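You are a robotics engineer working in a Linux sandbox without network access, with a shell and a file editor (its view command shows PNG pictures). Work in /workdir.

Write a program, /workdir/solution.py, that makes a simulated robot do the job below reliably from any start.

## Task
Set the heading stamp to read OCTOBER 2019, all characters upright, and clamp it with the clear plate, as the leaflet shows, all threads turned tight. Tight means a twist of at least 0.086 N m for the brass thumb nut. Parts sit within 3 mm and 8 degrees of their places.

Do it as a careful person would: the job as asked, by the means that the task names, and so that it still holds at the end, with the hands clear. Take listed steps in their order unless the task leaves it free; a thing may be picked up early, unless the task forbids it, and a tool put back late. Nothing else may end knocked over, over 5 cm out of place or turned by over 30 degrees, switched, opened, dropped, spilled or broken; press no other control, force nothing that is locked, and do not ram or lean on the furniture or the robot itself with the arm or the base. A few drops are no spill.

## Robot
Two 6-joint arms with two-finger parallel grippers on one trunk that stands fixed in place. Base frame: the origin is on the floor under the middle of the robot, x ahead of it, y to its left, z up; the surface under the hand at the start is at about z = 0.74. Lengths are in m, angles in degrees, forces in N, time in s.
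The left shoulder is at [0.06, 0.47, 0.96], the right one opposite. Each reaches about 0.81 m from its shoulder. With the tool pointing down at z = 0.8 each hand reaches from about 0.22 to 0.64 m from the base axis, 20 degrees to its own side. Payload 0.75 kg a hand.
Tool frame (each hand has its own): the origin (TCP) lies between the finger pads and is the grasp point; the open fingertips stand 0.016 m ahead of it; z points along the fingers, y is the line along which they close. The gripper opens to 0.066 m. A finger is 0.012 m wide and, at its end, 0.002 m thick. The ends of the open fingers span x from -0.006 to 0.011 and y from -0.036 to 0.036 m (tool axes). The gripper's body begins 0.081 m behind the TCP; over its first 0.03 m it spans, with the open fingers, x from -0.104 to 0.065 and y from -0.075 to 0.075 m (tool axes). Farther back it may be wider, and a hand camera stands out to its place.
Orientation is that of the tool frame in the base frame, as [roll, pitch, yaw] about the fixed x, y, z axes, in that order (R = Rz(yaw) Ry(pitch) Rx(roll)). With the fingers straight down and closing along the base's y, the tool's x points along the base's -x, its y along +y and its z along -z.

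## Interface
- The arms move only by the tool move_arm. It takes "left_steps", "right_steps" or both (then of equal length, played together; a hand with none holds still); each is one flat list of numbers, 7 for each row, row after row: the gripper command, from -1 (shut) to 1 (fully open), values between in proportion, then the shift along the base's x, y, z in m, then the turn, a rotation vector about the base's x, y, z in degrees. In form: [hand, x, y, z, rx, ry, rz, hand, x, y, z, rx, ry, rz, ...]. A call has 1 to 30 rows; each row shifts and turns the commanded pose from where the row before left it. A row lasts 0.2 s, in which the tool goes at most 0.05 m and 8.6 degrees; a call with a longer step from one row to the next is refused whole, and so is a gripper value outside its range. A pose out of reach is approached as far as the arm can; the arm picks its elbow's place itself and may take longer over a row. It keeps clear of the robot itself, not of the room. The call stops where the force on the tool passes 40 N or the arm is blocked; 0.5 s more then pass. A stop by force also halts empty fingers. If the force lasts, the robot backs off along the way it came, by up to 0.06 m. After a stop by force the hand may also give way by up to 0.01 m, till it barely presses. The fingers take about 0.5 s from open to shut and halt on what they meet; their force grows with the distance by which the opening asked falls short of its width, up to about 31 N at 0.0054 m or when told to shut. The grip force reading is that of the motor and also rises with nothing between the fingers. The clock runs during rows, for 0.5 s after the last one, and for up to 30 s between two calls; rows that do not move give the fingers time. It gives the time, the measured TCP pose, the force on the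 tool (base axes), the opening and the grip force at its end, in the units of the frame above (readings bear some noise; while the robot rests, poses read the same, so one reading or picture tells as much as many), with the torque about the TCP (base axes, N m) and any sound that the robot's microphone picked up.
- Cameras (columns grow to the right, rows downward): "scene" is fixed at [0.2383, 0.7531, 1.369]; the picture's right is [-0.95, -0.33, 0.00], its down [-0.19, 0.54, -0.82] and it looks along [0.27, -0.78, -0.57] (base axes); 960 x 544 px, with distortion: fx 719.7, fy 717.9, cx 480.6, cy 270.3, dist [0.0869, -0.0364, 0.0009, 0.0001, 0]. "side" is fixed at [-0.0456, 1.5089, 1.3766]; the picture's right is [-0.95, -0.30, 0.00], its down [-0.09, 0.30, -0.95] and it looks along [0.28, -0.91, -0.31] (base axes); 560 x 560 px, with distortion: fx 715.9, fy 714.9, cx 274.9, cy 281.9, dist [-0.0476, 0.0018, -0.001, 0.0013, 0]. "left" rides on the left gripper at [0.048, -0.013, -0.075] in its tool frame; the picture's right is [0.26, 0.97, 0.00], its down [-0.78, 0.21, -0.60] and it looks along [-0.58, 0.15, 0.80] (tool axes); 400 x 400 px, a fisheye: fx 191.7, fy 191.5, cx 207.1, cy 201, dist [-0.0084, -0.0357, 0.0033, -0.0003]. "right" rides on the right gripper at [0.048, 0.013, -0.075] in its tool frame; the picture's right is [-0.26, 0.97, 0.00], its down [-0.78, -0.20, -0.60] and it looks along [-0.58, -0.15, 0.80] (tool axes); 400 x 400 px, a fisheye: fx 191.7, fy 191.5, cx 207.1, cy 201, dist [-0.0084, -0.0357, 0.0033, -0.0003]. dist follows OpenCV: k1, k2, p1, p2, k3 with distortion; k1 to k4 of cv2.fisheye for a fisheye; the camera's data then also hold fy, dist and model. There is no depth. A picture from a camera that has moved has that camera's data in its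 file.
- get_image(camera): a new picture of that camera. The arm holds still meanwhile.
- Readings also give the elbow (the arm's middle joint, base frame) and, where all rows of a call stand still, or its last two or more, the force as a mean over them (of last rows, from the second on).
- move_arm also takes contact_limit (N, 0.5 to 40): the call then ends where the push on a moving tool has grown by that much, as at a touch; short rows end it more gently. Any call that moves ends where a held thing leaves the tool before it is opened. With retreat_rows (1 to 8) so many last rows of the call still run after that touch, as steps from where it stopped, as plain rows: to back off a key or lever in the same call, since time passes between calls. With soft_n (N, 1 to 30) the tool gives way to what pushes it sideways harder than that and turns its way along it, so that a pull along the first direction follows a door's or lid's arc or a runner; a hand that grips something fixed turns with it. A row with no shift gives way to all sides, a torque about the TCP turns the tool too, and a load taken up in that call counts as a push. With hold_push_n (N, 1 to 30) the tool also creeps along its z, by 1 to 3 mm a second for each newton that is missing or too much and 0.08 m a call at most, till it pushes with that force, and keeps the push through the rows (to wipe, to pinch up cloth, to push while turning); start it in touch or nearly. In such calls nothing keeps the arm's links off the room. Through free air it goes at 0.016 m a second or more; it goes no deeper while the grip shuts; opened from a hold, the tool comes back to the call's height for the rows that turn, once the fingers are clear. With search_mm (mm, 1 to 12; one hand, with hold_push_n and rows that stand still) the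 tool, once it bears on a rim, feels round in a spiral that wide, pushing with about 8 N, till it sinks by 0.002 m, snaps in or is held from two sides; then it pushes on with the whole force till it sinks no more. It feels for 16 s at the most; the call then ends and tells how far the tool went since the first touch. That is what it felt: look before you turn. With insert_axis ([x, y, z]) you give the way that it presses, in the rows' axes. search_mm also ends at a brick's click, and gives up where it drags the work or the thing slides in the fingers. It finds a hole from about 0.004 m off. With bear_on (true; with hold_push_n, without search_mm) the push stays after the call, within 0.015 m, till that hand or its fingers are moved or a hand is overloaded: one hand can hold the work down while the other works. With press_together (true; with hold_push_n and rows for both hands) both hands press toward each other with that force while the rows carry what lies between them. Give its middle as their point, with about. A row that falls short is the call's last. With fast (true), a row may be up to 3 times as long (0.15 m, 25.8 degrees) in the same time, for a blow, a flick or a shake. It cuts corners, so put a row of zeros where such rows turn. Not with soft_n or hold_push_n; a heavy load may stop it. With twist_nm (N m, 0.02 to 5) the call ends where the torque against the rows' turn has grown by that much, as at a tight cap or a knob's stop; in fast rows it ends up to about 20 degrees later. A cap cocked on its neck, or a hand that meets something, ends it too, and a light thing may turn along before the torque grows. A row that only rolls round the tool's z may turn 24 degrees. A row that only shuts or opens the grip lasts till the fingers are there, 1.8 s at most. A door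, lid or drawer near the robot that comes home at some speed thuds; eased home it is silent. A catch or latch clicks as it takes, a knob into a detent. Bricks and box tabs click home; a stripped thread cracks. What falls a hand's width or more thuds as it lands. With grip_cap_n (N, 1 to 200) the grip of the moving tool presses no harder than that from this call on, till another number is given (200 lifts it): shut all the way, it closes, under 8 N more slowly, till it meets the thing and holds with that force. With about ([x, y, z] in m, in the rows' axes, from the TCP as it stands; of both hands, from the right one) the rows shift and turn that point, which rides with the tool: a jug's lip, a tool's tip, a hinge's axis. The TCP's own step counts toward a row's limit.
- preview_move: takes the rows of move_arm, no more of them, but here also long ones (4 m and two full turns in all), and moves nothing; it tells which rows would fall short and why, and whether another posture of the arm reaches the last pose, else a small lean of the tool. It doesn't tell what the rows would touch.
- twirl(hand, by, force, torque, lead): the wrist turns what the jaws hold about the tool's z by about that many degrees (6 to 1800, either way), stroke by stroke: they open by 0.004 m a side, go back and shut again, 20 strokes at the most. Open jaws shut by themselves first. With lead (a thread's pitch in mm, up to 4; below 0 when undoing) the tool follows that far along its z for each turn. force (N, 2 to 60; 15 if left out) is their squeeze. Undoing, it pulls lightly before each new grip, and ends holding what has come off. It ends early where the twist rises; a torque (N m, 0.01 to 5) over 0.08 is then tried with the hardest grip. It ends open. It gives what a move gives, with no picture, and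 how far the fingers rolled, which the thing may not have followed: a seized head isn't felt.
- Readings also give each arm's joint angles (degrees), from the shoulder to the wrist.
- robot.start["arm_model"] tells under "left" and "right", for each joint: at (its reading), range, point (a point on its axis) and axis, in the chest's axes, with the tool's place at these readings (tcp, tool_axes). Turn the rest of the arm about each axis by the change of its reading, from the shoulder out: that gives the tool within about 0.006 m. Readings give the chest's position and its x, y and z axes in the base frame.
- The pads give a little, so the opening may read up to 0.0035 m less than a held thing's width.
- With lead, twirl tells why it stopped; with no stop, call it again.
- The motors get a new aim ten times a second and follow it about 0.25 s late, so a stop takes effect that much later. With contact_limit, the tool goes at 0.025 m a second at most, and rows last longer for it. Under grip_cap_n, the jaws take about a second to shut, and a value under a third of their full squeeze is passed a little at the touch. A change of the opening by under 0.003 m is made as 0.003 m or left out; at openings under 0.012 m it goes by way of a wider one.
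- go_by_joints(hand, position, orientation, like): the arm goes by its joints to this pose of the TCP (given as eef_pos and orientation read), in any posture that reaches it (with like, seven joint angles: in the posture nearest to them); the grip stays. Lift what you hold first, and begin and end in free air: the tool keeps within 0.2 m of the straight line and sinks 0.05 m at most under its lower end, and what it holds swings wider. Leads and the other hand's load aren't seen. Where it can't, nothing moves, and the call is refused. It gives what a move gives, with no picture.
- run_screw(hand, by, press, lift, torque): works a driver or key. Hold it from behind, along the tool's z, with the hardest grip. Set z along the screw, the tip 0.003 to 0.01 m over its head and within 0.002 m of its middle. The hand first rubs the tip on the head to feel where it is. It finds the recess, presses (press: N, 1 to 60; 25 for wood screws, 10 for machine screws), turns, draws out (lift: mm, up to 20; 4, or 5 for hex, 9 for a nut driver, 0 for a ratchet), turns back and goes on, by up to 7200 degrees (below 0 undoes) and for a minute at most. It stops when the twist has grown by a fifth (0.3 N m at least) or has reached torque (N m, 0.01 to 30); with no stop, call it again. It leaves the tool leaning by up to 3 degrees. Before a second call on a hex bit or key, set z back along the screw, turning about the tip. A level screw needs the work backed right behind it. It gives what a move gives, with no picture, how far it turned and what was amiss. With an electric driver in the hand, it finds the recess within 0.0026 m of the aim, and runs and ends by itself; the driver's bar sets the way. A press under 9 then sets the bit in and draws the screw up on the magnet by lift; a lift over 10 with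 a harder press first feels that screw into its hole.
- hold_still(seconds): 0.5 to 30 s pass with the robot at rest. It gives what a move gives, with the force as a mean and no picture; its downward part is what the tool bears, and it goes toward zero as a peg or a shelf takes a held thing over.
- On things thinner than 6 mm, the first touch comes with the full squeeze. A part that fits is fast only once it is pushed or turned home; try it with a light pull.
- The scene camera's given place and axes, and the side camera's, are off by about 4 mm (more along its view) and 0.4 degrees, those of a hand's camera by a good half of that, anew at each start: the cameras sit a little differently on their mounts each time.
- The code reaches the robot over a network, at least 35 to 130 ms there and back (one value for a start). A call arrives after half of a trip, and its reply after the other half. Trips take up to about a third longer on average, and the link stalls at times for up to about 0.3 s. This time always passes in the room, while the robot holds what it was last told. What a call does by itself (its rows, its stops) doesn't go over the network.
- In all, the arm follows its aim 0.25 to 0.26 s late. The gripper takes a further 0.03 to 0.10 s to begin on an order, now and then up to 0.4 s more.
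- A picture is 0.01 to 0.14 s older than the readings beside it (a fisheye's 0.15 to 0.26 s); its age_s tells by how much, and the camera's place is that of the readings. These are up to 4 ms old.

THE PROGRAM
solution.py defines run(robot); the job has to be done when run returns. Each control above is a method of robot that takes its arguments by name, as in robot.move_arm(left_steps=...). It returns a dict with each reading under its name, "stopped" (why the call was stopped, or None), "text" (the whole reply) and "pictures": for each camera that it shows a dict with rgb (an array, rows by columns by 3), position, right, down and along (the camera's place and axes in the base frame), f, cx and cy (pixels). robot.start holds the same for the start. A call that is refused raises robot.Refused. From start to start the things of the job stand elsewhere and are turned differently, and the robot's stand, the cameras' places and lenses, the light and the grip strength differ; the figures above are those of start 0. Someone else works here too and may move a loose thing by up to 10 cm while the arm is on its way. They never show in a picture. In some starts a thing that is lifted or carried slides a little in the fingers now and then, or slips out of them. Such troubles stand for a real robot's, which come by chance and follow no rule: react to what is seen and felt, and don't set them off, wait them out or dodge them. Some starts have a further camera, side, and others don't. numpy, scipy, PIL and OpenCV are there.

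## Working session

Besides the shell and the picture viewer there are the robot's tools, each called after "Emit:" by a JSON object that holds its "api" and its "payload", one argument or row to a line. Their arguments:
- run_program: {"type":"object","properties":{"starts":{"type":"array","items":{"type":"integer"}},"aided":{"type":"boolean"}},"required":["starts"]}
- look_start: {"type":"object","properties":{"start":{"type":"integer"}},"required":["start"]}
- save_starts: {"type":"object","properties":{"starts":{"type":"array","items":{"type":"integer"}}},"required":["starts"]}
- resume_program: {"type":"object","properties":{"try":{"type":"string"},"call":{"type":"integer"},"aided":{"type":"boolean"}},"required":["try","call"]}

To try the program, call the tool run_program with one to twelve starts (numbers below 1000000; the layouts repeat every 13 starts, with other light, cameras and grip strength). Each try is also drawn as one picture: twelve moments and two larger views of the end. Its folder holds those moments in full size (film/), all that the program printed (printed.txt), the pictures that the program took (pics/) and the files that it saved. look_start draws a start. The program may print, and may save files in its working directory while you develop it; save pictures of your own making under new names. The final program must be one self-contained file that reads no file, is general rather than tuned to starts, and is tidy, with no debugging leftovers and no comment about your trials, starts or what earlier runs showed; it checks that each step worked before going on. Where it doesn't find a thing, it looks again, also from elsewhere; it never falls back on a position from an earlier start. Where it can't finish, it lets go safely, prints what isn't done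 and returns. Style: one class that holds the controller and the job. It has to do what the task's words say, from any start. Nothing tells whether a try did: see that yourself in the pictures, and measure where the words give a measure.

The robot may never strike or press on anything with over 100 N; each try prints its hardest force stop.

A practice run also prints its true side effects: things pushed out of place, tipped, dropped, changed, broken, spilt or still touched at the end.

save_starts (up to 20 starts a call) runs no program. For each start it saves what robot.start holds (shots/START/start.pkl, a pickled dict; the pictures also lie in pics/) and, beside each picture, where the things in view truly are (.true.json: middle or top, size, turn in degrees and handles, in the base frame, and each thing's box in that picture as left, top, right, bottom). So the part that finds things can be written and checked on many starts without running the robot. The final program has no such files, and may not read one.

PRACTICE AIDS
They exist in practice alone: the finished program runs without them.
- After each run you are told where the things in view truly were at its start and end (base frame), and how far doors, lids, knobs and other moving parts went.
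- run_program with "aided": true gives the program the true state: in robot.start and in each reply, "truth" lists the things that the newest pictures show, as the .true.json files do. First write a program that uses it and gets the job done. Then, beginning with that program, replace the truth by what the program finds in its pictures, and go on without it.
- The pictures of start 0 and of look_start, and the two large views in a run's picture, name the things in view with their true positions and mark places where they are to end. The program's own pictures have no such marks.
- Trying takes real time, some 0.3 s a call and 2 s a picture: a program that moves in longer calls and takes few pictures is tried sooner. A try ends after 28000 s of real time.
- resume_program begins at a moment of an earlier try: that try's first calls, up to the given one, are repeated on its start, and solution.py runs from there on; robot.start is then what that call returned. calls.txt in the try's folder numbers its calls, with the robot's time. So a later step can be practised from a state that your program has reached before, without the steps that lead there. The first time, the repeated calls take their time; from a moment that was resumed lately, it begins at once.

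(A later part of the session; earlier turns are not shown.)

```bash
cd /workdir && cat src/c_find.py src/d_calibrate.py src/e_hand.py
```

```text
# ---------------------------------------------------------------- finding things

PEG_HALF, PEG_HEIGHT, RUBBER = 0.008, 0.033, 0.003
NUT_RADIUS, NUT_HEIGHT = 0.009, 0.014
KNOB_RADIUS, KNOB_HEIGHT, SHEET = 0.008, 0.026, 0.006
STUD_X, STUD_HEIGHT, LEDGE, RACK_HEIGHT, RACK_FLOOR = 0.085, 0.05, 0.002, 0.018, 0.008
BODIES = {  # boxes in each thing's own axes: at the middle of its top, for the frame of its foot
    "peg": [((-PEG_HALF, -PEG_HALF, -PEG_HEIGHT), (PEG_HALF, PEG_HALF, 0))],
    "nut": [((-NUT_RADIUS, -NUT_RADIUS, -NUT_HEIGHT), (NUT_RADIUS, NUT_RADIUS, 0))],
    "plate": [((-KNOB_RADIUS, -KNOB_RADIUS, -KNOB_HEIGHT), (KNOB_RADIUS, KNOB_RADIUS, 0)),
              ((-0.095, -0.028, -KNOB_HEIGHT), (0.095, 0.028, SHEET - KNOB_HEIGHT))],
    "frame": [((-0.098, -0.033, 0), (0.098, 0.033, FRAME_HEIGHT))]
    + [((x - 0.003, -0.003, 0), (x + 0.003, 0.003, STUD_HEIGHT)) for x in (-STUD_X, STUD_X)],
}


class Thing(SimpleNamespace):
    __eq__, __hash__ = object.__eq__, object.__hash__


def make_thing(kind, place, boxes=None, **more):
    return Thing(kind=kind, pose=place, boxes=np.array(boxes or BODIES[kind], float),
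                 **{"glyph": None, "sure": True, "sightings": [], "distance": 1.0, "shot": None, **more})


def corners_of(box):
    return np.array(list(itertools.product(*np.transpose(box))))


def distance_to(thing, points):
    """How far points are from a thing; below zero inside it."""
    local = apply(inverse(thing.pose), points)[..., None, :]
    gaps = np.maximum(thing.boxes[:, 0] - local, local - thing.boxes[:, 1])
    return (norm(np.maximum(gaps, 0)) + np.minimum(gaps.max(-1), 0)).min(-1)


def middle_of(thing):
    return apply(thing.pose, thing.boxes[0].mean(0))


def is_lying(thing):
    return bool(thing.pose[2, 2] < 0.5)


def from_above(view, camera, z, step=0.001, distance=0.27):
    """The picture laid onto the level z: its points, colours, and where it shows them well."""
    points = flat_grid(0.22, 0.22, step) + [camera[0, 3], camera[1, 3], z]
    local = apply(inverse(camera), points)
    pixels = project(view, local)
    shown = (sample(view.clear, pixels, cv2.INTER_NEAREST) > 0) & (local[..., 2] > 0)
    shown &= norm(local) < min(distance, (camera[2, 3] - z) / 0.6)
    return points, sample(view.rgb, pixels), shown


def stands_out(values, shown, inner, outer):
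    """By how much a spot of the inner size exceeds its surround, sizes in cells."""
    weights = shown.astype(np.float32)
    sums = [[cv2.boxFilter(np.float32(layer), -1, (size, size), normalize=False) for size in (inner, inner + 4, outer)]
            for layer in (values * weights, weights)]
    (spot, near, far), (spot_area, near_area, far_area) = sums
    return (spot / inner ** 2 - (far - near) / (far_area - near_area + 1)) * (spot_area > 0.95 * inner ** 2)


def find_labels(view, camera):
    """Readings of all labels on standing pegs, with poses in the camera's axes."""
    points, rgb, shown = from_above(view, camera, TABLE + PEG_HEIGHT + 0.003)
    paper = cv2.morphologyEx(np.log(rgb[..., 2] + 6), cv2.MORPH_CLOSE, np.ones((5, 5)))
    found = []
    for cell in peaks(stands_out(paper, shown, 11, 27), 0.15, 15)[:30]:
        readings = read_label(view, inverse(camera) @ pose(points[cell]))
        if readings and readings[0].score > 0.75 and readings[0].whole > 0.75:
            place = readings[0].pose[:3, 3]
            if abs(apply(camera, place)[2] - points[cell][2]) < 0.02 and all(
                    norm(other[0].pose[:3, 3] - place) > 0.01 for other in found):
                found.append(readings)
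    return found


def blob_rectangles(mask, points, least_area):
    """The pose and half sizes of the smallest rectangle round each large patch, its long side along x."""
    patches, count = ndimage.label(mask)
    cell, found = abs(points[0, 1, 0] - points[0, 0, 0]), []
    for patch in range(1, count + 1):
        inside = points[patches == patch]
        if len(inside) * cell ** 2 > least_area:
            middle, sizes, angle = cv2.minAreaRect(np.float32(inside[:, :2]))
            found.append((standing(middle, deg(angle + 90 * (sizes[0] < sizes[1]))), np.sort(sizes)[::-1] / 2))
    return found


def tidied(mask, fill, trim):
    mask = cv2.morphologyEx(np.uint8(mask), cv2.MORPH_CLOSE, np.ones((fill, fill)))
    return cv2.morphologyEx(mask, cv2.MORPH_OPEN, cv2.getStructuringElement(cv2.MORPH_ELLIPSE, (trim, trim))) > 0


def find_furniture(sights):
    """The racks (dark wood) and the leaflet (paler than the table), from many views and their cameras."""
    points = flat_grid(0.35, 0.6, 0.003) + [0.55, -0.05, TABLE]
    votes = np.zeros((2, 2) + points.shape[:2])
    for (view, camera), (k, height) in itertools.product(sights, enumerate((RACK_HEIGHT, 0))):
        local = apply(inverse(camera), points + UP * height)
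        pixels = project(view, local)
        rgb, shown = sample(view.rgb, pixels), sample(view.clear, pixels, cv2.INTER_NEAREST) * (norm(local) < 0.4)
        looks = np.dstack([tints(rgb), np.log(rgb[..., 1] + 6)])
        red, blue, light = np.moveaxis(looks - np.median(looks[(shown > 0) & (points[..., 0] < 0.66)], 0), -1, 0)
        weight = shown * ((camera[2, 3] - TABLE) / norm(local)) ** 4 * (1 if height else rgb[..., 1] < 250)
        like = (red - 0.15 * light > 0.25) & (light < -0.15) if height else (blue > 0.2) & ~is_teal(rgb)
        votes[k] += [weight * like, weight]
    dark, pale = votes[:, 0] / (votes[:, 1] + 0.01)
    things = [make_thing("rack", place, [((*(-half - 0.001), 0), (*(half + 0.001), RACK_HEIGHT))])
              for place, half in blob_rectangles(tidied(dark > 0.3, 3, 13), points, 0.005)]
    patches, count = ndimage.label(tidied(pale > 0.5, 3, 13))
    sheet = patches == 1 + np.argmax([np.sum(patches == patch + 1) for patch in range(count)] or [0])
    rows = np.nonzero(sheet.any(1))[0]
    if len(rows) > 40:
        x, y = points[rows, sheet[rows].argmax(1), :2].T
        slope = np.median((x[20:] - x[:-20]) / (y[20:] - y[:-20]))
        edge = standing([np.percentile(x - slope * (y - y.mean()), 25), y.mean()], -np.arctan(slope))
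        half = max(0.24, 0.45 - np.ptp(y) / 2)
        things.append(make_thing("leaflet", edge @ pose([0, 0, 0], about(1, deg(25))), [((0, -half, 0), (0.2, half, 0.31))]))
    return things


def fit_on_table(view, camera, place, marks, strength, spread, reaches):
    """Fits a thing that rests as place says but for a shift and a turn along the table; poses in the base frame."""
    along = np.abs(place[2, :3]) < 0.5
    spreads = np.r_[np.where(along, spread[0], 0.0003), np.where(along, 0.002, spread[1])]
    fit = fit_outline(view, inverse(camera) @ place, marks, strength, spreads, reaches)
    found = camera @ fit.pose
    fit.pose = pose([*found[:2, 3], place[2, 3]], about(2, yaw_of(found @ inverse(place))) @ place[:3, :3])
    return fit


def fit_frame(view, camera, place):
    return fit_on_table(view, camera, place, FRAME_MARKS, teal_edge, (0.01, 0.1), (5, 3, 2, 1.5))


def merit(fit):
    return fit.hits * fit.score


def best_frame_fit(view, camera, guesses):
    """The frame's best fit near the guesses or, since its pockets repeat, near a pose that looks alike."""
    best = max((fit_frame(view, camera, guess) for guess in guesses), key=merit)
    for _ in range(2):
        rival = max((fit_frame(view, camera, best.pose @ other) for other in LOOK_ALIKES), key=merit)
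        if merit(rival) < 1.25 * merit(best):
            break
        best = rival
    return best


def frame_guesses(view, camera):
    """Poses of the frame that suit the teal patches, which may show only a part of it."""
    points, rgb, shown = from_above(view, camera, TABLE + FRAME_HEIGHT, 0.002, 0.33)
    return [place @ pose([end * (half[0] - 0.099), 0, 0], about(2, turn))
            for place, half in blob_rectangles(tidied(is_teal(rgb) & shown, 5, 1), points, 0.004)
            if 0.06 < half[0] < 0.112 and 0.027 < half[1] < 0.045 for turn in (0, np.pi) for end in (-1, 0, 1)]


def cylinder(radius, height):
    ring = np.array([radius * about(2, angle)[:, 0] for angle in deg(np.arange(0, 360, 15))])
    return [np.vstack([ring, ring - UP * height]), ring]


SHAPES = {  # convex parts of even colour
    "nut": cylinder(0.0088, 0.0133),
    "plate": cylinder(0.0078, 0.0183),
    "peg": [corners_of(box) for box in (
        ((-PEG_HALF, -PEG_HALF, RUBBER - PEG_HEIGHT), (PEG_HALF, PEG_HALF, 0)),
        ((-PEG_HALF, -PEG_HALF, RUBBER - PEG_HEIGHT), (-PEG_HALF, PEG_HALF, 0)),
        ((-0.007, -0.007, -PEG_HEIGHT), (0.007, 0.007, RUBBER - PEG_HEIGHT)),
        ((-0.0075, -0.0075, 0), (0.0075, 0.0075, 0)))],
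}
PLATE_RIM = rectangle(0, 0, 0.095, 0.028, SHEET - KNOB_HEIGHT, 0.008)


def paint_shape(kind, place, eye, middle, half, step):
    """One layer for each part of a thing, as the eye sees it on a level grid round a middle."""
    parts = SHAPES[kind]
    canvas = np.zeros((4 * round(half / step) + 1,) * 2, np.uint8)
    for k in sorted(range(len(parts)), key=lambda k: -norm(apply(place, parts[k].mean(0)) - eye) * (k != 1)):
        flat = on_level(pose(eye), apply(place, parts[k]) - eye, middle[2]) - middle
        cells = np.round((flat[:, :2] * [1, -1] + half) / step * 32)
        cv2.fillConvexPoly(canvas, cv2.convexHull(np.int32(cells)), k + 1, shift=4)
    return [blur(canvas == k + 1, 0.007 * norm(middle - eye) / step)[::2, ::2] for k in range(len(parts))]


def match_shape(view, camera, kind, places, reach, step):
    """Shifts a thing along the table till its parts explain most of the picture's fine detail."""
    middle, eye = apply(places[0], SHAPES[kind][0].mean(0)), camera[:3, 3]
    half, coarse = 0.028 if kind == "peg" else 0.02, 0.004 / step
    pixels = project(view, apply(inverse(camera), flat_grid(half + reach, half + reach, step) + middle))
    shown = np.float32(sample(view.clear, pixels, cv2.INTER_NEAREST))[..., None]
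    rgb = sample(view.rgb, pixels)
    looks = np.dstack([tints(rgb), np.log(rgb[..., 1] + 6)]) * [1.5, 1, 0.6] * shown
    detail = np.float32((looks - blur(looks, coarse) / (blur(shown, coarse)[..., None] + 1e-6)) * shown)
    best = SimpleNamespace(gain=-1.0)
    for place in places:
        layers = np.array([layer - blur(layer, coarse) for layer in paint_shape(kind, place, eye, middle, half, step)])
        sums = np.array([[cv2.matchTemplate(channel, layer, cv2.TM_CCORR) for channel in cv2.split(detail)] for layer in layers])
        overlap = np.einsum("ixy,jxy->ij", layers, layers) + 1e-6 / step ** 2 * np.eye(len(layers))
        colours = np.einsum("ij,jcxy->icxy", np.linalg.inv(overlap), sums)
        gains = (colours * sums).sum((0, 1))
        fine = cv2.resize(gains, None, fx=3, fy=3, interpolation=cv2.INTER_CUBIC)
        _, gain, _, cell = cv2.minMaxLoc(fine)
        if gain > best.gain:
            column, row = np.array(cell) // 3
            near = blur(np.abs(layers).sum(0) > 0.1, 1) > 0.1
            window = detail[row:row + len(near), column:column + len(near)]
            best = SimpleNamespace(
                gain=gain, score=gain / (np.sum(window[near] ** 2) + 1e-6), colours=colours[:, :, row, column] / [1.5, 1, 0.6],
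                pose=shifted(place, [*((np.array(cell) - (len(fine) - 1) / 2) * step / 3 * [1, -1]), 0]),
                shown=shown[row:row + len(near), column:column + len(near)][near].mean())
    return best


def upright(kind, xy, yaw):
    return standing(xy, yaw, TABLE - BODIES[kind][0][0][2])


def lying(middle, heading):
    """The pose of a peg on its side whose label faces the heading."""
    return standing(middle, heading, TABLE + PEG_HALF) @ pose([0, 0, 0], about(1, np.pi / 2)) @ pose([0, 0, 0.015])


def fit_lying(view, camera, xy):
    fit = match_shape(view, camera, "peg", [lying(xy, heading) for heading in deg(np.arange(0, 360, 10))], 0.014, 0.001)
    headings = bearing(fit.pose[:3, 2]) + deg(np.arange(-8, 9, 2))
    return match_shape(view, camera, "peg", [lying(apply(fit.pose, [0, 0, -0.015]), heading) for heading in headings], 0.002, 0.0005)


def fit_round(view, camera, kind, place):
    return match_shape(view, camera, kind, [match_shape(view, camera, kind, [place], 0.008, 0.001).pose], 0.002, 0.0005)


def fit_plate(view, camera, knob):
    """Turns the plate about its knob till its bluish sheet fits; gives the step of tint at its rim and the pose."""
    def step_at(yaw, gap):
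        place = inverse(camera) @ knob @ pose([0, 0, 0], about(2, yaw))
        pixels = [project(view, apply(place, PLATE_RIM[:, :3] + side * gap * PLATE_RIM[:, 3:6])) for side in (-1, 1)]
        inside, outside = (tints(sample(view.rgb, at)) for at in pixels)
        shown = np.all([sample(view.clear, at, cv2.INTER_NEAREST) for at in pixels], 0)
        return np.clip((inside - outside) @ [-0.7, 1], -0.15, 0.15)[shown].sum() / (shown.sum() + 20)

    yaw = max(deg(np.arange(0, 180, 2)), key=lambda yaw: step_at(yaw, 0.003))
    near = yaw + deg(np.arange(-3, 3.1, 0.25))
    steps = np.array([step_at(yaw, 0.0015) + step_at(yaw, 0.0025) for yaw in near]) / 2
    return steps.max(), knob @ pose([0, 0, 0], about(2, np.average(near, weights=np.exp((steps - steps.max()) / 0.004))))


def without(view, camera, things):
    """The view with these things marked as not clear."""
    view = SimpleNamespace(**{**vars(view), "clear": view.clear.copy()})
    for thing in things:
        for box in thing.boxes:
            corners = apply(inverse(camera) @ thing.pose, corners_of(box + [[-0.0025], [0.0025]]))
            if thing.kind != "leaflet" and norm(corners).min() < 0.35:
                hide(view, corners, 1)
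    return view


def find_loose(view, camera, known):
    """Nuts, the plate and pegs on their sides, away from the known things."""
    view = without(view, camera, known)
    points, rgb, shown = from_above(view, camera, TABLE + 0.012)
    for thing in known:
        if thing.kind == "leaflet":
            shown &= apply(inverse(thing.pose), points)[..., 0] < -0.004
    brass, wood = stands_out(tints(rgb) @ [-0.5, -1], shown, 13, 35), stands_out(tints(rgb) @ [1, 0.15], shown, 13, 41)
    found = []
    for cell in peaks(brass, 0.22, 21)[:3]:
        fit = fit_round(view, camera, "nut", upright("nut", points[cell], 0))
        if fit.score > 0.55 and fit.shown > 0.8:
            found.append(make_thing("nut", fit.pose))
    for cell in peaks(wood, 0.045, 31)[:5]:
        if brass[cell] > 0.3 or any(distance_to(thing, points[cell]) < 0.01 for thing in found if thing.kind != "plate"):
            continue
        knob, peg = fit_round(view, camera, "plate", upright("plate", points[cell], 0)), fit_lying(view, camera, points[cell])
        if knob.gain > 0.55 * peg.gain:
            step, place = fit_plate(view, camera, knob.pose)
            if knob.score > 0.35 and knob.shown > 0.8 and step > 0.025:
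                found.append(make_thing("plate", place))
        elif peg.score > 0.48 and peg.shown > 0.8:
            found.append(make_thing("peg", peg.pose, sure=peg.colours[2, 0] > 0.24))
    return found


# ---------------------------------------------------------------- calibration

MODEL_SPREAD = np.r_[deg([0.8, 0.5, 0.5, 2.5, 2, 3]), 0.004, 0.0015, 0.0012, [0.0007] * 3, [deg(0.4)] * 3]


def tool_at(arm, q, model=None):
    """Where the tool truly is. An arm's model holds joint offsets, a shift of its base and one of its camera."""
    model = arm.model if model is None else model
    return forward(arm.shoulder + model[6:9], q + model[:6])


def mount_of(arm, model=None):
    return inverse(arm.fingers.pose @ nudge((arm.model if model is None else model)[9:]))


def calibrate(arms, tracks, levels, level_spread):
    """Fits the arms' models so that all sightings of each label agree; gives the labels' poses.

    A track lists (shot, pose in the camera's axes) for a label that has not moved; levels are their heights.
    """
    shots = list({id(shot): shot for track in tracks for shot, _ in track}.values())
    number = {id(shot): k for k, shot in enumerate(shots)}
    label_of, shot_of = np.array([(k, number[id(shot)]) for k, track in enumerate(tracks) for shot, _ in track]).T
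    seen = np.array([label for track in tracks for _, label in track])
    distance, size = norm(seen[:, :3, 3]), len(MODEL_SPREAD)
    stiffness = [np.linalg.cholesky(arm.fingers.firmness).T for arm in arms]

    def cameras(arm, model):
        mount = mount_of(arm, model)
        return np.array([tool_at(arm, shot.q, model) @ mount if shot.arm is arm else 0 * mount for shot in shots])

    def misses(camera, models, labels):
        camera, labels = camera[shot_of], labels[label_of]
        local = np.einsum("nji,nj->ni", camera[:, :3, :3], labels[:, :3] - camera[:, :3, 3])
        turned = camera[:, :3, :3] @ seen[:, :3, :3]
        yaw = np.arctan2(turned[:, 1, 0] - turned[:, 0, 1], turned[:, 0, 0] + turned[:, 1, 1])
        return np.c_[(unit(local) - unit(seen[:, :3, 3])) / 0.0015, np.log(norm(local) / distance) / 0.04,
                     wrap(yaw - labels[:, 3], np.pi / 2) / (0.2 * distance)].ravel()

    def priors(models, labels):
        return np.r_[(models / MODEL_SPREAD).ravel(), (labels[:, 2] - levels) / level_spread,
                     np.ravel([rigid @ model[9:] for rigid, model in zip(stiffness, models)])]

    def split(x):
        return x[:size * len(arms)].reshape(-1, size), x[size * len(arms):].reshape(-1, 4)

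    firsts = [tool_at(shot.arm, shot.q) @ mount_of(shot.arm) @ label for (shot, label), *_ in tracks]
    x = np.r_[np.ravel([arm.model for arm in arms]),
              np.ravel([[*first[:2, 3], level, yaw_of(first)] for first, level in zip(firsts, levels)])]
    for tolerance in (20, 5, 2, 2):
        known = [cameras(arm, model) for arm, model in zip(arms, split(x)[0])]

        def errors(change):
            models, labels = split(x + change)
            camera = sum(cameras(arm, model) if moved.any() else same
                         for arm, model, moved, same in zip(arms, models, split(change)[0], known))
            return np.r_[misses(camera, models, labels), priors(models, labels)]

        error, step = errors(0 * x), 0 * x
        slopes = np.array([errors(1e-6 * axis) - error for axis in np.eye(len(x))]).T / 1e-6
        weights = np.ones(len(error))
        for _ in range(6):
            left = norm((error + slopes @ step)[:5 * len(seen)].reshape(-1, 5))
            weights[:5 * len(seen)] = np.repeat(1 / (1 + (left / tolerance) ** 2), 5)
            step = -np.linalg.solve(slopes.T @ (slopes * weights[:, None]) + np.eye(len(x)), slopes.T @ (weights * error))
        x = x + step
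    models, labels = split(x)
    for arm, model in zip(arms, models):
        arm.model = model
    return [standing(label, label[3], label[2]) for label in labels]


# ---------------------------------------------------------------- the hand and its grips

CAMERA_AT = np.array([0.048, 0.0, -0.075])
PAD = np.array([0.003, 0.0, 0.011])  # the point between the pads where things are held


def box_points(box, step):
    """Points on the faces of a box."""
    axes = [np.linspace(low, high, int((high - low) / step) + 2) for low, high in np.transpose(box)]
    points = np.stack(np.meshgrid(*axes), -1).reshape(-1, 3)
    return points[np.any((points == box[0]) | (points == box[1]), 1)]


HAND_BODY = np.vstack([box_points(np.array(box), 0.016) for box in (
    ((-0.035, -0.078, -0.115), (0.035, 0.078, -0.055)), ((0.03, -0.04, -0.11), (0.068, 0.04, -0.072)),
    ((-0.128, -0.035, -0.14), (-0.03, 0.035, -0.088)), ((-0.045, -0.045, -0.24), (0.045, 0.045, -0.14)))])


def hand_points(opening):
    back, across, out, side = np.meshgrid(np.r_[0:0.03:0.004, 0.035:0.07:0.008], np.linspace(0, 1, 4), (0, 1), (-1, 1))
    x = TIP_X - 0.0051 - 0.33 * back + across * (0.0102 + 0.54 * back)
    fingers = np.stack([x, side * (opening / 2 + out * (0.002 + 0.41 * back)), TIP_Z - back], -1)
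    return np.vstack([fingers.reshape(-1, 3), HAND_BODY])


def grip_at(point, heading, lean):
    """The tool's pose in a thing's axes when the pads hold it at this point."""
    axes = pointing(heading, lean)
    return pose(point - axes @ PAD, axes)


def final_grips(kind):
    """The grips in which a thing is mounted: a nut from straight above, the others also with the hand leaning."""
    if kind == "nut":
        return [grip_at(-0.005 * UP, heading, 0) for heading in deg(np.arange(0, 360, 30))]
    depth, first = (0.011, np.pi / 2) if kind == "plate" else (0.008, 0)
    return [grip_at(-depth * UP, first + turn, lean) for turn in (0, np.pi) for lean in deg(np.arange(0, 37, 4))]


def carrying_grips(thing):
    """Grips, upright or leaning, in which a thing can be brought to another place on the table."""
    leans = deg(np.r_[-30:0:10, 0:56:5])
    if is_lying(thing):
        return [grip_at([-0.0015, 0, -0.013], heading, deg(lean))
                for heading, lean in ((0, 55), (0, 50), (0, 45), (0, 90), (0, 105), (0, 120), (0, 75),
                                      (np.pi, -35), (np.pi, -40), (np.pi, -90), (np.pi, -75), (np.pi, -60), (np.pi, -45))]
    depth = {"peg": 0.011, "nut": 0.006, "plate": 0.009}[thing.kind]
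    return [grip_at(-depth * UP, heading, lean) for heading in deg(np.arange(0, 360, 15)) for lean in leans]


def grip_width(kind, grip):
    return np.abs(grip[:3, 1]) @ np.ptp(BODIES["peg"][0], axis=0) if kind == "peg" else 2 * BODIES[kind][0][1][0]


def askew(kind, grip):
    """By what angle a grip misses a peg's faces."""
    return np.arccos(min(1, np.abs(grip[:3, 1]).max())) * (kind == "peg")


def lean_of(tool):
    return np.arccos(np.clip(-tool[2, 2], -1, 1))


def drawn_back(tool, distance):
    return tool @ pose([0, 0, -distance])


def raised(place, height):
    return shifted(place, height * UP)
```

```bash
cd /workdir && cat src/m_motion.py src/n_world.py
```

```text
# ---------------------------------------------------------------- the robot at work

WORDS = "OCTOBER2019"
NEAR_EDGE = 0.195  # nothing is set down nearer to the robot
SAFE_LEVEL = TABLE + STUD_HEIGHT + 0.012
RUN_UP = deg([0.8, 2, -1.5, -2, -2, 2])  # joint travel before an exact move
STILL = np.zeros(6)
ANY_SIDE = (0, 0.9, -0.9, 2.5, -2.5)  # turns of the wrist for a look
EASY_REACH = 0.582  # from a shoulder, with the fingers straight down
STROKE, SHORT_STROKE, THREAD, LEAD_IN = deg(300), deg(45), 0.001, 0.003
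SEATED, TIGHT = 0.06, 0.095  # twists at which a stroke ends
SEAT = STUD_HEIGHT - LEDGE - PEG_HEIGHT - SHEET  # how deep a nut goes onto its stud
RUN_DOWN = 2 * np.pi * ((SEAT - LEAD_IN) / THREAD - 0.3)  # both nuts go this far first, lest one lever the plate up


class Setback(Exception):
    """A step has not worked."""


class StampSetter:
    """Drives the two arms and does the job."""

    def __init__(self, robot):
        self.robot, self.reply = robot, None
        self.stand = make_thing("stand", np.eye(4), [((-0.3, -0.7, 0), (0.165, 0.7, 0.84))])
        self.things, self.frame, self.old_tracks, self.lost_at, self.sweeps = [], None, [], None, 0
        self.mounted, self.proofread, self.tries = [], False, collections.Counter()
        self.arms = [SimpleNamespace(
            name=hand, shoulder=robot.start["arm_model"][hand]["point"][1] + np.round(robot.start["chest position"], 3),
            model=np.zeros(len(MODEL_SPREAD)), fingers=None, opening=FULL_OPENING,
            held=None, grip=None, parked=False, in_step=False) for hand in HANDS]
        self.take_readings(robot.start)
        for arm in self.arms:
            arm.command, arm.sag = arm.q, np.zeros(6)

    # ------------------------------------------------------------ moving

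    def take_readings(self, reply):
        for arm in self.arms:
            axes = Rotation.from_euler("xyz", reply[arm.name + "_orientation"], degrees=True).as_matrix()
            arm.q = backward(arm.shoulder, pose(reply[arm.name + "_eef_pos"], axes))[0]
            arm.width = reply[arm.name + "_gripper_width"]
        self.reply = reply
        return reply

    @staticmethod
    def tool(arm):
        return tool_at(arm, arm.q)

    @staticmethod
    def joints_for(arm, tool):
        return backward(arm.shoulder + arm.model[6:9], tool)[0] - arm.model[:6]

    @staticmethod
    def reaches(arm, tool, spare=0.0):
        q, distance = backward(arm.shoulder + arm.model[6:9], tool)
        return distance < WRIST_REACH - spare and np.all(q > JOINT_LOW) and np.all(q < JOINT_HIGH)

    def clearance(self, tools, points, but=()):
        """How near points that ride on the tool come to the things around; below zero if they meet the table."""
        points = np.vstack([apply(tool, points) for tool in tools])
        if points[:, 2].min() < TABLE:
            return points[:, 2].min() - TABLE
        low = points[points[:, 2] < SAFE_LEVEL + 0.02]
        gaps = [0.03]
        for thing in self.things + [self.stand]:
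            near = points if thing.kind in ("leaflet", "stand") else low[norm(low[:, :2] - thing.pose[:2, 3]) < 0.15]
            if len(near) and thing not in but:
                gaps.append(distance_to(thing, near).min())
        return min(gaps)

    @staticmethod
    def load_points(arm):
        """The hand and what it holds, in the tool's axes."""
        if arm.held is None:
            return hand_points(arm.opening)
        held = np.vstack([box_points(box, 0.02) for box in arm.held.boxes])
        return np.vstack([hand_points(arm.width), apply(inverse(arm.grip), held)])

    @staticmethod
    def grip_command(arm):
        return float(np.clip(2 * arm.opening / FULL_OPENING - 1, -1, 1))

    def send(self, arm, rows, **options):
        """Runs rows on one arm; tells whether they were stopped, which leaves its command unknown."""
        steps = [float(value) for row in rows for value in (self.grip_command(arm), *row)]
        arm.parked = False
        if self.take_readings(self.robot.move_arm(**{arm.name + "_steps": steps}, **options))["stopped"]:
            arm.command, arm.in_step = arm.q, False
        return bool(self.reply["stopped"])

    def get_in_step(self, arm):
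        """Tells the arm a whole pose, so that the command which the rows add to is known exactly."""
        tool = forward(arm.shoulder, arm.q + arm.sag)
        try:
            self.take_readings(self.robot.go_by_joints(
                hand=arm.name, position=tool[:3, 3].tolist(), like=list(self.reply[arm.name + "_joint angles"]),
                orientation=Rotation.from_matrix(tool[:3, :3]).as_euler("xyz", degrees=True).tolist()))
        except self.robot.Refused as refusal:
            print("   no sync", refusal)
            return
        arm.command, arm.in_step = backward(arm.shoulder, tool)[0], not self.reply["stopped"]

    @staticmethod
    def rows_to(arm, command):
        before, after = forward(arm.shoulder, arm.command), forward(arm.shoulder, command)
        shift, turn = after[:3, 3] - before[:3, 3], spin_of(after[:3, :3] @ before[:3, :3].T)
        count = int(max(norm(shift) / 0.045, norm(turn) / deg(8.4))) + 1
        arm.command = command
        return [np.r_[shift, np.degrees(turn)] / count] * count

    def follow(self, arm, path, rest=0, free=False, **options):
        """Runs through joint readings; each joint is aimed ahead by its sag and by what its friction swallows.

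        After a move through free air, the friction's share is known and gives the sag anew.
        """
        anchor, lead = arm.q, np.clip(arm.command - arm.sag - arm.q, -STICKING_LEAD, STICKING_LEAD)
        run, rows = np.zeros(6), []
        for q in path:
            step = q - anchor
            moves, sign = np.abs(step) > deg(0.07), np.sign(step)
            lead = np.where(moves, sign * np.clip(sign * lead, SLIDING_LEAD, STICKING_LEAD), lead)
            run = np.where(moves, np.where(run * step > 0, run, 0) + step, run)
            anchor = np.where(moves, q, anchor)
            rows += self.rows_to(arm, q + lead + arm.sag)
        rows += [STILL] * rest
        for first in range(0, len(rows), 30):
            if self.send(arm, rows[first:first + 30], **options):
                raise Setback(f"the {arm.name} arm has stopped: {self.reply['stopped']}")
        if free:
            lead = np.where(np.abs(run) > 0.7 * np.abs(RUN_UP), np.sign(run) * SLIDING_LEAD, lead)
            arm.sag = np.clip(arm.command - arm.q - lead, -deg(2.5), deg(2.5))

    def line(self, arm, q_from, goal, stride):
        """Joint readings along a straight line; the wrist turns the way its joints allow."""
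        q_to, start = self.joints_for(arm, goal), tool_at(arm, q_from)
        turn = max(np.abs(q_to - q_from)[3:].max(), norm(spin_of(goal[:3, :3] @ start[:3, :3].T)))
        count = int(max(norm(goal[:3, 3] - start[:3, 3]) / stride, turn / deg(7.5))) + 1
        path = []
        for share in np.arange(1, count + 1) / count:
            q = q_from + share * (q_to - q_from)
            tool = pose(start[:3, 3] + share * (goal[:3, 3] - start[:3, 3]), tool_at(arm, q)[:3, :3])
            straight = self.joints_for(arm, tool)
            path.append(straight if self.reaches(arm, tool, -0.003) and abs(straight[5] - q[5]) < 1 else q)
        return path

    def path_through(self, arm, goals, stride=0.04, start=None):
        path = [arm.q if start is None else start]
        for goal in goals:
            path += self.line(arm, path[-1], goal, stride)
        return path[1:]

    def move(self, arm, *goals, stride=0.04, **options):
        self.follow(arm, self.path_through(arm, goals, stride), **options)

    def above(self, arm, tool, level, points):
        """A pose within reach over the tool's in which no point of the hand lies under the level."""
        tool = shifted(tool, UP * max(0, level - apply(tool, points)[:, 2].min()))
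        while not self.reaches(arm, tool, -0.003) and norm(tool[:2, 3] - arm.shoulder[:2]) > 0.5:
            tool = shifted(tool, 0.002 * unit((arm.shoulder - tool[:3, 3]) * [1, 1, 0]))
        return tool

    def travel(self, arm, goal, rest=0):
        """Up, across on a way that is clear, and down; the other arm makes room first."""
        for other in self.arms:
            if other is not arm and not other.parked:
                self.park(other)
        self.cross(arm, goal, rest)

    def cross(self, arm, goal, rest=0):
        points, routes = self.load_points(arm), []
        if not arm.in_step:
            self.move(arm, self.above(arm, self.tool(arm), SAFE_LEVEL, points), stride=0.02)
            self.get_in_step(arm)
        for inward, rise in itertools.product((0, 0.07, 0.15), (0, 0.04, 0.1)):
            ends = [self.above(arm, tool, SAFE_LEVEL + rise, points) for tool in (self.tool(arm), goal)]
            pulled = [shifted(end, inward * unit((arm.shoulder - end[:3, 3]) * [1, 1, 0])) for end in ends if inward]
            lift = self.path_through(arm, ends[:1], 0.02)
            across = self.path_through(arm, pulled + ends[1:], start=lift[-1])
            tools = [tool_at(arm, q) for q in across]
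            lowest = min(apply(tool, points)[:, 2].min() for tool in tools) - SAFE_LEVEL + 0.018
            routes.append((min(self.clearance(tools[:-1] or tools, points), lowest), lift + across))
            if routes[-1][0] > 0.01:
                break
        path = max(routes, key=lambda route: route[0])[1]
        down = self.path_through(arm, [goal], 0.02, path[-1])
        self.follow(arm, path + path[-1:] * (len(down) > 1) + down, rest, free=True)

    def park(self, arm):
        self.cross(arm, pose([0.33, 0.95 * arm.shoulder[1], 0.98], pointing(0)))
        arm.parked = True

    def glide(self, arm, gate, *goals, rest=1, back=drawn_back):
        """Comes in to the gate, and without a halt on to the goals.

        Joints at rest break loose in jumps, so all of them take a run-up. A glide to the gate alone makes the next one exact.
        """
        q = self.joints_for(arm, gate)
        run = q - self.joints_for(arm, back(gate, 0.025))
        run = np.where(np.abs(run) > deg(0.2), np.sign(run), np.sign(RUN_UP)) * np.maximum(np.abs(run), np.abs(RUN_UP))
        path = [q - run * share for share in (1, 1, 0.8, 0.6, 0.4, 0.2, 0)]
        self.follow(arm, path + self.path_through(arm, goals, 0.005, q), rest, free=not goals)

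    def hover(self, arm, tool, back=drawn_back):
        self.travel(arm, back(tool, 0.02))
        self.glide(arm, tool, rest=3, back=back)

    def feel_down(self, arm, force, width):
        """Lets the held thing feel round for its hole and pushes it in."""
        self.send(arm, [STILL] * 3, hold_push_n=force, search_mm=width, insert_axis=[0, 0, -1])
        arm.command, arm.in_step = arm.q, False

    def set_opening(self, arm, opening):
        arm.opening = opening
        self.send(arm, [STILL])

    # ------------------------------------------------------------ looking

    def look_pose(self, arm, target, distance, turns):
        """A tool pose from which the hand camera looks down on the target, clear of the fingers."""
        options, points = [], self.load_points(arm)
        for lean, turn in itertools.product(deg(np.arange(0, 56, 5)), turns):
            axes = pointing(bearing(target - arm.shoulder), lean) @ about(2, turn)
            sight = axes @ unit(np.array([-0.18, 0, 1]))
            tool = pose(target - sight * distance - axes @ CAMERA_AT, axes)
            if self.reaches(arm, tool):
                options.append((np.arccos(-sight[2]) + 0.1 * abs(turn), tool))
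        for _, tool in sorted(options, key=lambda option: option[0]):
            if self.clearance([tool], points) > 0.012:
                return tool
        return None

    def nearest_arm(self, point):
        return min(self.arms, key=lambda arm: norm(arm.shoulder[:2] - point[:2]))

    def shoot(self, arm):
        view = make_view(self.robot.get_image(camera=arm.name)["pictures"][arm.name])
        if arm.fingers:
            hide_hand(view, mount_of(arm), arm.width)
        if arm.held:
            hide(view, apply(inverse(arm.grip @ mount_of(arm)), corners_of(arm.held.boxes[0] + [[-0.0025], [0.0025]])), 1)
        return SimpleNamespace(arm=arm, q=arm.q, view=view)

    def shoot_from(self, arm, tool):
        arm.opening = FULL_OPENING if arm.held is None else 0.0
        self.travel(arm, tool, rest=3)
        return self.shoot(arm)

    def shoot_at(self, arm, point, distance, turns):
        for farther in (0, 0.03, 0.06):
            tool = self.look_pose(arm, point, distance + farther, turns)
            if tool is not None:
                return self.shoot_from(arm, tool)
        return None

    @staticmethod
    def camera(shot):
        return tool_at(shot.arm, shot.q) @ mount_of(shot.arm)

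    def sweep(self):
        """Takes pictures of the whole table, each time from other places."""
        offset, self.sweeps = (0, 0.05, -0.05)[self.sweeps % 3], self.sweeps + 1
        for arm, ys in zip(self.arms, ((0.33, 0.18, 0.03), (-0.47, -0.32, -0.17, -0.02))):
            for row, y in enumerate(ys):
                for k, x in enumerate((0.3, 0.42, 0.54, 0.65)[::1 - 2 * (row % 2)]):
                    target = np.array([x - offset / 2, y + offset, TABLE + 0.03])
                    tool = self.look_pose(arm, target, 0.19, [0.45 * ((row + k) % 3 - 1)])
                    if tool is not None:
                        yield self.shoot_from(arm, tool)

    def fit_fingers(self, shots):
        """Finds where each camera sits on its hand from the open fingers, which stay put in all its pictures."""
        for arm in self.arms:
            own = [shot for shot in shots if shot.arm is arm]
            view = SimpleNamespace(**vars(own[0].view))
            view.rgb = np.float32(np.percentile([shot.view.rgb for shot in own], 70, axis=0))
            told = inverse(view.pose) @ forward(arm.shoulder, own[0].q)
            arm.fingers = fit_outline(view, told, finger_marks(), dark_edge, [0.004] * 6, (9, 5, 3, 2))
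            for shot in own:
                hide_hand(shot.view, mount_of(arm), FULL_OPENING)

    def survey(self):
        """Finds all things and, from the labels, how the arms differ from their readings."""
        shots = list(self.sweep())
        self.fit_fingers(shots)
        labels = [(shot, readings) for shot in shots for readings in find_labels(shot.view, self.camera(shot))]
        labels.sort(key=lambda label: norm(label[1][0].pose[:3, 3]))
        for shot, readings in labels:
            self.note_label(shot, readings, 0.04)
        self.recalibrate(0.003)
        self.things = find_furniture([(shot.view, self.camera(shot)) for shot in shots])
        for shot, readings in labels:
            self.note_label(shot, readings)
        self.recalibrate()
        self.frame_by_edges(shots, anywhere=True)
        for shot in shots:
            self.note_loose(shot)

    def recalibrate(self, level_spread=0.0003):
        pegs = [peg for peg in self.things if peg.sightings and self.pocket_of(peg) is None]
        tracks = self.old_tracks + [(peg.pose[2, 3], peg.sightings) for peg in pegs]
        if tracks:
            places = calibrate(self.arms, [[(shot, readings[0].pose) for shot, readings in track] for _, track in tracks],
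                               np.array([level for level, _ in tracks]), level_spread)
            for peg, place in zip(pegs, places[len(self.old_tracks):]):
                peg.pose[:2, 3] = place[:2, 3]

    def forget(self, thing):
        """Takes a thing out of the picture of the table; what was seen of it still serves the calibration."""
        if len(thing.sightings) > 1 and self.pocket_of(thing) is None:
            self.old_tracks.append((thing.pose[2, 3], thing.sightings))
        thing.sightings = []
        self.things = [other for other in self.things if other is not thing]

    def note_label(self, shot, readings, same_glyph_within=0.012):
        camera, label = self.camera(shot), readings[0]
        seen = camera @ label.pose
        racked = any(distance_to(rack, [*seen[:2, 3], TABLE + 0.01]) < 0 for rack in self.things if rack.kind == "rack")
        framed = self.frame is not None and distance_to(self.frame, [*seen[:2, 3], TABLE + 0.01]) < 0
        level = TABLE + PEG_HEIGHT + RACK_FLOOR * racked + LEDGE * framed
        place = standing(on_level(camera, label.pose[:3, 3], level), yaw_of(seen), level)
        near = [(gap, peg) for peg in self.things if peg.glyph and (gap := norm(peg.pose[:2, 3] - place[:2, 3]))
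                < (same_glyph_within if peg.glyph == label.glyph else 0.012)]
        gap, peg = min(near, key=lambda item: item[0]) if near else (0, None)
        distance = norm(label.pose[:3, 3])
        if peg is None:
            peg = make_thing("peg", place, votes={})
        elif distance < 0.16 and same_glyph_within < 0.02 and (
                gap > 0.004 or abs(wrap(yaw_of(place) - yaw_of(peg.pose), np.pi / 2)) > deg(8)):
            self.forget(peg)
            peg = make_thing("peg", place, votes={})
        if peg not in self.things:
            self.things.append(peg)
        peg.sightings = peg.sightings + [(shot, readings)]
        self.vote(peg, camera, readings, place if distance < max(0.16, peg.distance) else peg.pose)
        peg.distance, peg.shot = min(distance, peg.distance), shot

    @staticmethod
    def vote(peg, camera, readings, place):
        """Adds a picture's say on a peg's glyph and on which way is up; votes count quarter turns from its pose."""
        def quarters(yaw):
            return round((yaw - yaw_of(peg.pose)) / (np.pi / 2)) % 4

        weight = (0.15 / norm(readings[0].pose[:3, 3])) ** 5
        for key, score in {(reading.glyph, quarters(yaw_of(camera @ reading.pose))): reading.score
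                           for reading in readings[::-1]}.items():
            peg.votes[key] = peg.votes.get(key, 0) + weight * max(0, score - readings[0].score + 0.1)
        peg.glyph, turn = max(peg.votes, key=peg.votes.get)
        peg.votes = {(glyph, (quarter - turn) % 4): vote for (glyph, quarter), vote in peg.votes.items()}
        peg.pose = place @ pose([0, 0, 0], about(2, (turn - quarters(yaw_of(place))) * np.pi / 2))

    def note_loose(self, shot):
        camera = self.camera(shot)
        known = [thing for thing in self.things if thing.glyph or thing.kind in ("rack", "leaflet", "frame")]
        for found in find_loose(shot.view, camera, known):
            found.distance, found.shot = norm(found.pose[:3, 3] - camera[:3, 3]) + 0.1 * (not found.sure), shot
            same = [thing for thing in self.things if thing.kind == found.kind and not thing.glyph
                    and norm(middle_of(thing) - middle_of(found)) < 0.014]
            if not same:
                self.things.append(found)
            elif found.distance < max(0.18, same[0].distance):
                vars(same[0]).update(vars(found))
            else:
                same[0].shot = shot

    def note(self, shot):
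        """Brings what is known of the table up to date with a picture."""
        labels = find_labels(shot.view, self.camera(shot))
        self.frame_by_labels(shot, labels)
        for readings in labels:
            self.note_label(shot, readings)
        self.note_loose(shot)
        return shot

    def look(self, arm):
        return self.note(self.shoot(arm))

    def look_at(self, arm, point, distance=0.14, turns=ANY_SIDE):
        shot = self.shoot_at(arm, point, distance, turns)
        return shot and self.note(shot)

    def confirm(self, thing):
        """Takes a close look at a thing, if need be from several sides; forgets it if it is not there."""
        point = middle_of(thing) if is_lying(thing) else thing.pose[:3, 3]
        for turns in (ANY_SIDE, (1.6, 2.6), (-1.6, -2.6)):
            shot = self.look_at(self.nearest_arm(point), point, turns=turns)
            if thing not in self.things:
                return False
            if shot and thing.shot is shot and thing.sure:
                return True
        self.forget(thing)
        self.lost_at = point
        return False

    # ------------------------------------------------------------ the frame

    def pocket_pose(self, k):
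        return self.frame.pose @ pose(POCKETS[k] + (PEG_HEIGHT + LEDGE) * UP)

    def pocket_of(self, thing):
        if self.frame is None or not thing.glyph:
            return None
        gaps = norm((apply(self.frame.pose, POCKETS) - thing.pose[:3, 3])[:, :2])
        return int(np.argmin(gaps)) if gaps.min() < 0.007 else None

    def is_set(self, peg):
        k = self.pocket_of(peg)
        return k is not None and peg.glyph == WORDS[k] and abs(wrap(yaw_of(peg.pose) - yaw_of(self.frame.pose))) < deg(10)

    def riders(self):
        """The things that move along with the frame."""
        return [thing for thing in self.things if thing is not self.frame and thing.kind in ("peg", "plate", "nut")
                and np.all(np.abs(apply(inverse(self.frame.pose), thing.pose[:3, 3])[:2]) < [0.098, 0.033])]

    def put_frame(self, place):
        if self.frame is None:
            self.frame = make_thing("frame", place)
            self.things.append(self.frame)
        print("   frame", np.round((inverse(self.frame.pose) @ place)[:2, 3] * 1e3, 1), round(np.degrees(wrap(yaw_of(place) - yaw_of(self.frame.pose))), 2))
        for thing in self.riders():
            thing.pose = place @ inverse(self.frame.pose) @ thing.pose
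        self.frame.pose = place

    def frame_by_labels(self, shot, labels):
        """Corrects the frame's pose from the pegs set in it; tells whether enough of them show."""
        camera, filled = self.camera(shot), [self.pocket_of(peg) for peg in self.things if self.is_set(peg)]
        pairs = [(POCKETS[k], on_level(camera, label.pose[:3, 3], TABLE + LEDGE + PEG_HEIGHT), yaw_of(camera @ label.pose))
                 for label, *_ in labels for k in filled if WORDS[k] == label.glyph]
        agreeing = [[(pocket, seen) for pocket, seen, _ in pairs if norm(about(2, yaw) @ (pocket - start) - (seen - at)) < 0.005]
                    for start, at, yaw in pairs]
        if max(map(len, agreeing), default=0) < 3:
            return False
        pockets, seen = np.array(max(agreeing, key=len)).transpose(1, 0, 2)
        spokes = [(points - points.mean(0))[:, :2] @ [1, 1j] for points in (pockets @ self.frame.pose[:3, :3].T, seen)]
        turn = np.vdot(*spokes)
        yaw = yaw_of(self.frame.pose) + np.angle(turn + 0.004 * (abs(np.angle(turn)) < deg(1.2)))
        self.put_frame(standing(seen.mean(0) - about(2, yaw) @ pockets.mean(0), yaw))
        return True

    def frame_by_edges(self, shots, anywhere=False):
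        """Takes the frame's pose from the best fit of its edges; it takes a better fit to believe that it has moved."""
        fits = []
        for shot in shots:
            camera = self.camera(shot)
            guesses = ([self.frame.pose] if self.frame else []) + (frame_guesses(shot.view, camera) if anywhere else [])
            if guesses:
                fit = best_frame_fit(without(shot.view, camera, [peg for peg in self.things if peg.glyph]), camera, guesses)
                stayed = self.frame and norm(apply(fit.pose, POCKETS) - apply(self.frame.pose, POCKETS)).max() < 0.006
                if (fit.hits > 40 and fit.score > 0.45) if stayed else (fit.hits > 130 and fit.score > 0.64):
                    fits.append(fit)
        if fits:
            self.put_frame(max(fits, key=merit).pose)
        return bool(fits)

    def check_frame(self, shot, anywhere=False):
        """Corrects the frame's pose from a picture; tells whether it shows there."""
        by_labels = self.frame_by_labels(shot, find_labels(shot.view, self.camera(shot)))
        if by_labels and self.mounted:
            return True
        return self.frame_by_edges([shot], anywhere and not by_labels) or by_labels

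    def view_frame(self, arm):
        """Looks at the whole frame from above, if need be all over the table; gives the picture."""
        for distance, turns in ((0.17, (0, 0.9, -0.9)), (0.24, (1.6, -1.6)), (0.3, (0, 0.9, -0.9))):
            shot = self.shoot_at(arm, raised(self.frame.pose, 0.03)[:3, 3], distance, turns)
            if shot and self.check_frame(shot, anywhere=True):
                return shot
        return self.look_for_frame()

    def look_for_frame(self):
        for shot in self.sweep():
            if self.check_frame(shot, anywhere=True):
                return shot
        raise Setback("the frame can't be found")

    def hover_over_frame(self, arm, goal):
        """Hovers at goal(), which goes with the frame, and makes sure of the frame from there; gives the picture."""
        for _ in range(4):
            tool = goal()
            if not self.reaches(arm, tool, -0.003):
                raise Setback("the frame has moved out of reach")
            self.hover(arm, tool, raised)
            shot = self.shoot(arm)
            if not self.check_frame(shot):
                self.view_frame(arm)
                if norm(goal() - tool).max() < 0.02:
                    self.hover(arm, goal(), raised)
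                    return self.shoot(arm)
            elif norm(goal()[:3, 3] - tool[:3, 3]) < 0.005:
                return shot
        raise Setback("the frame doesn't stay put")
```

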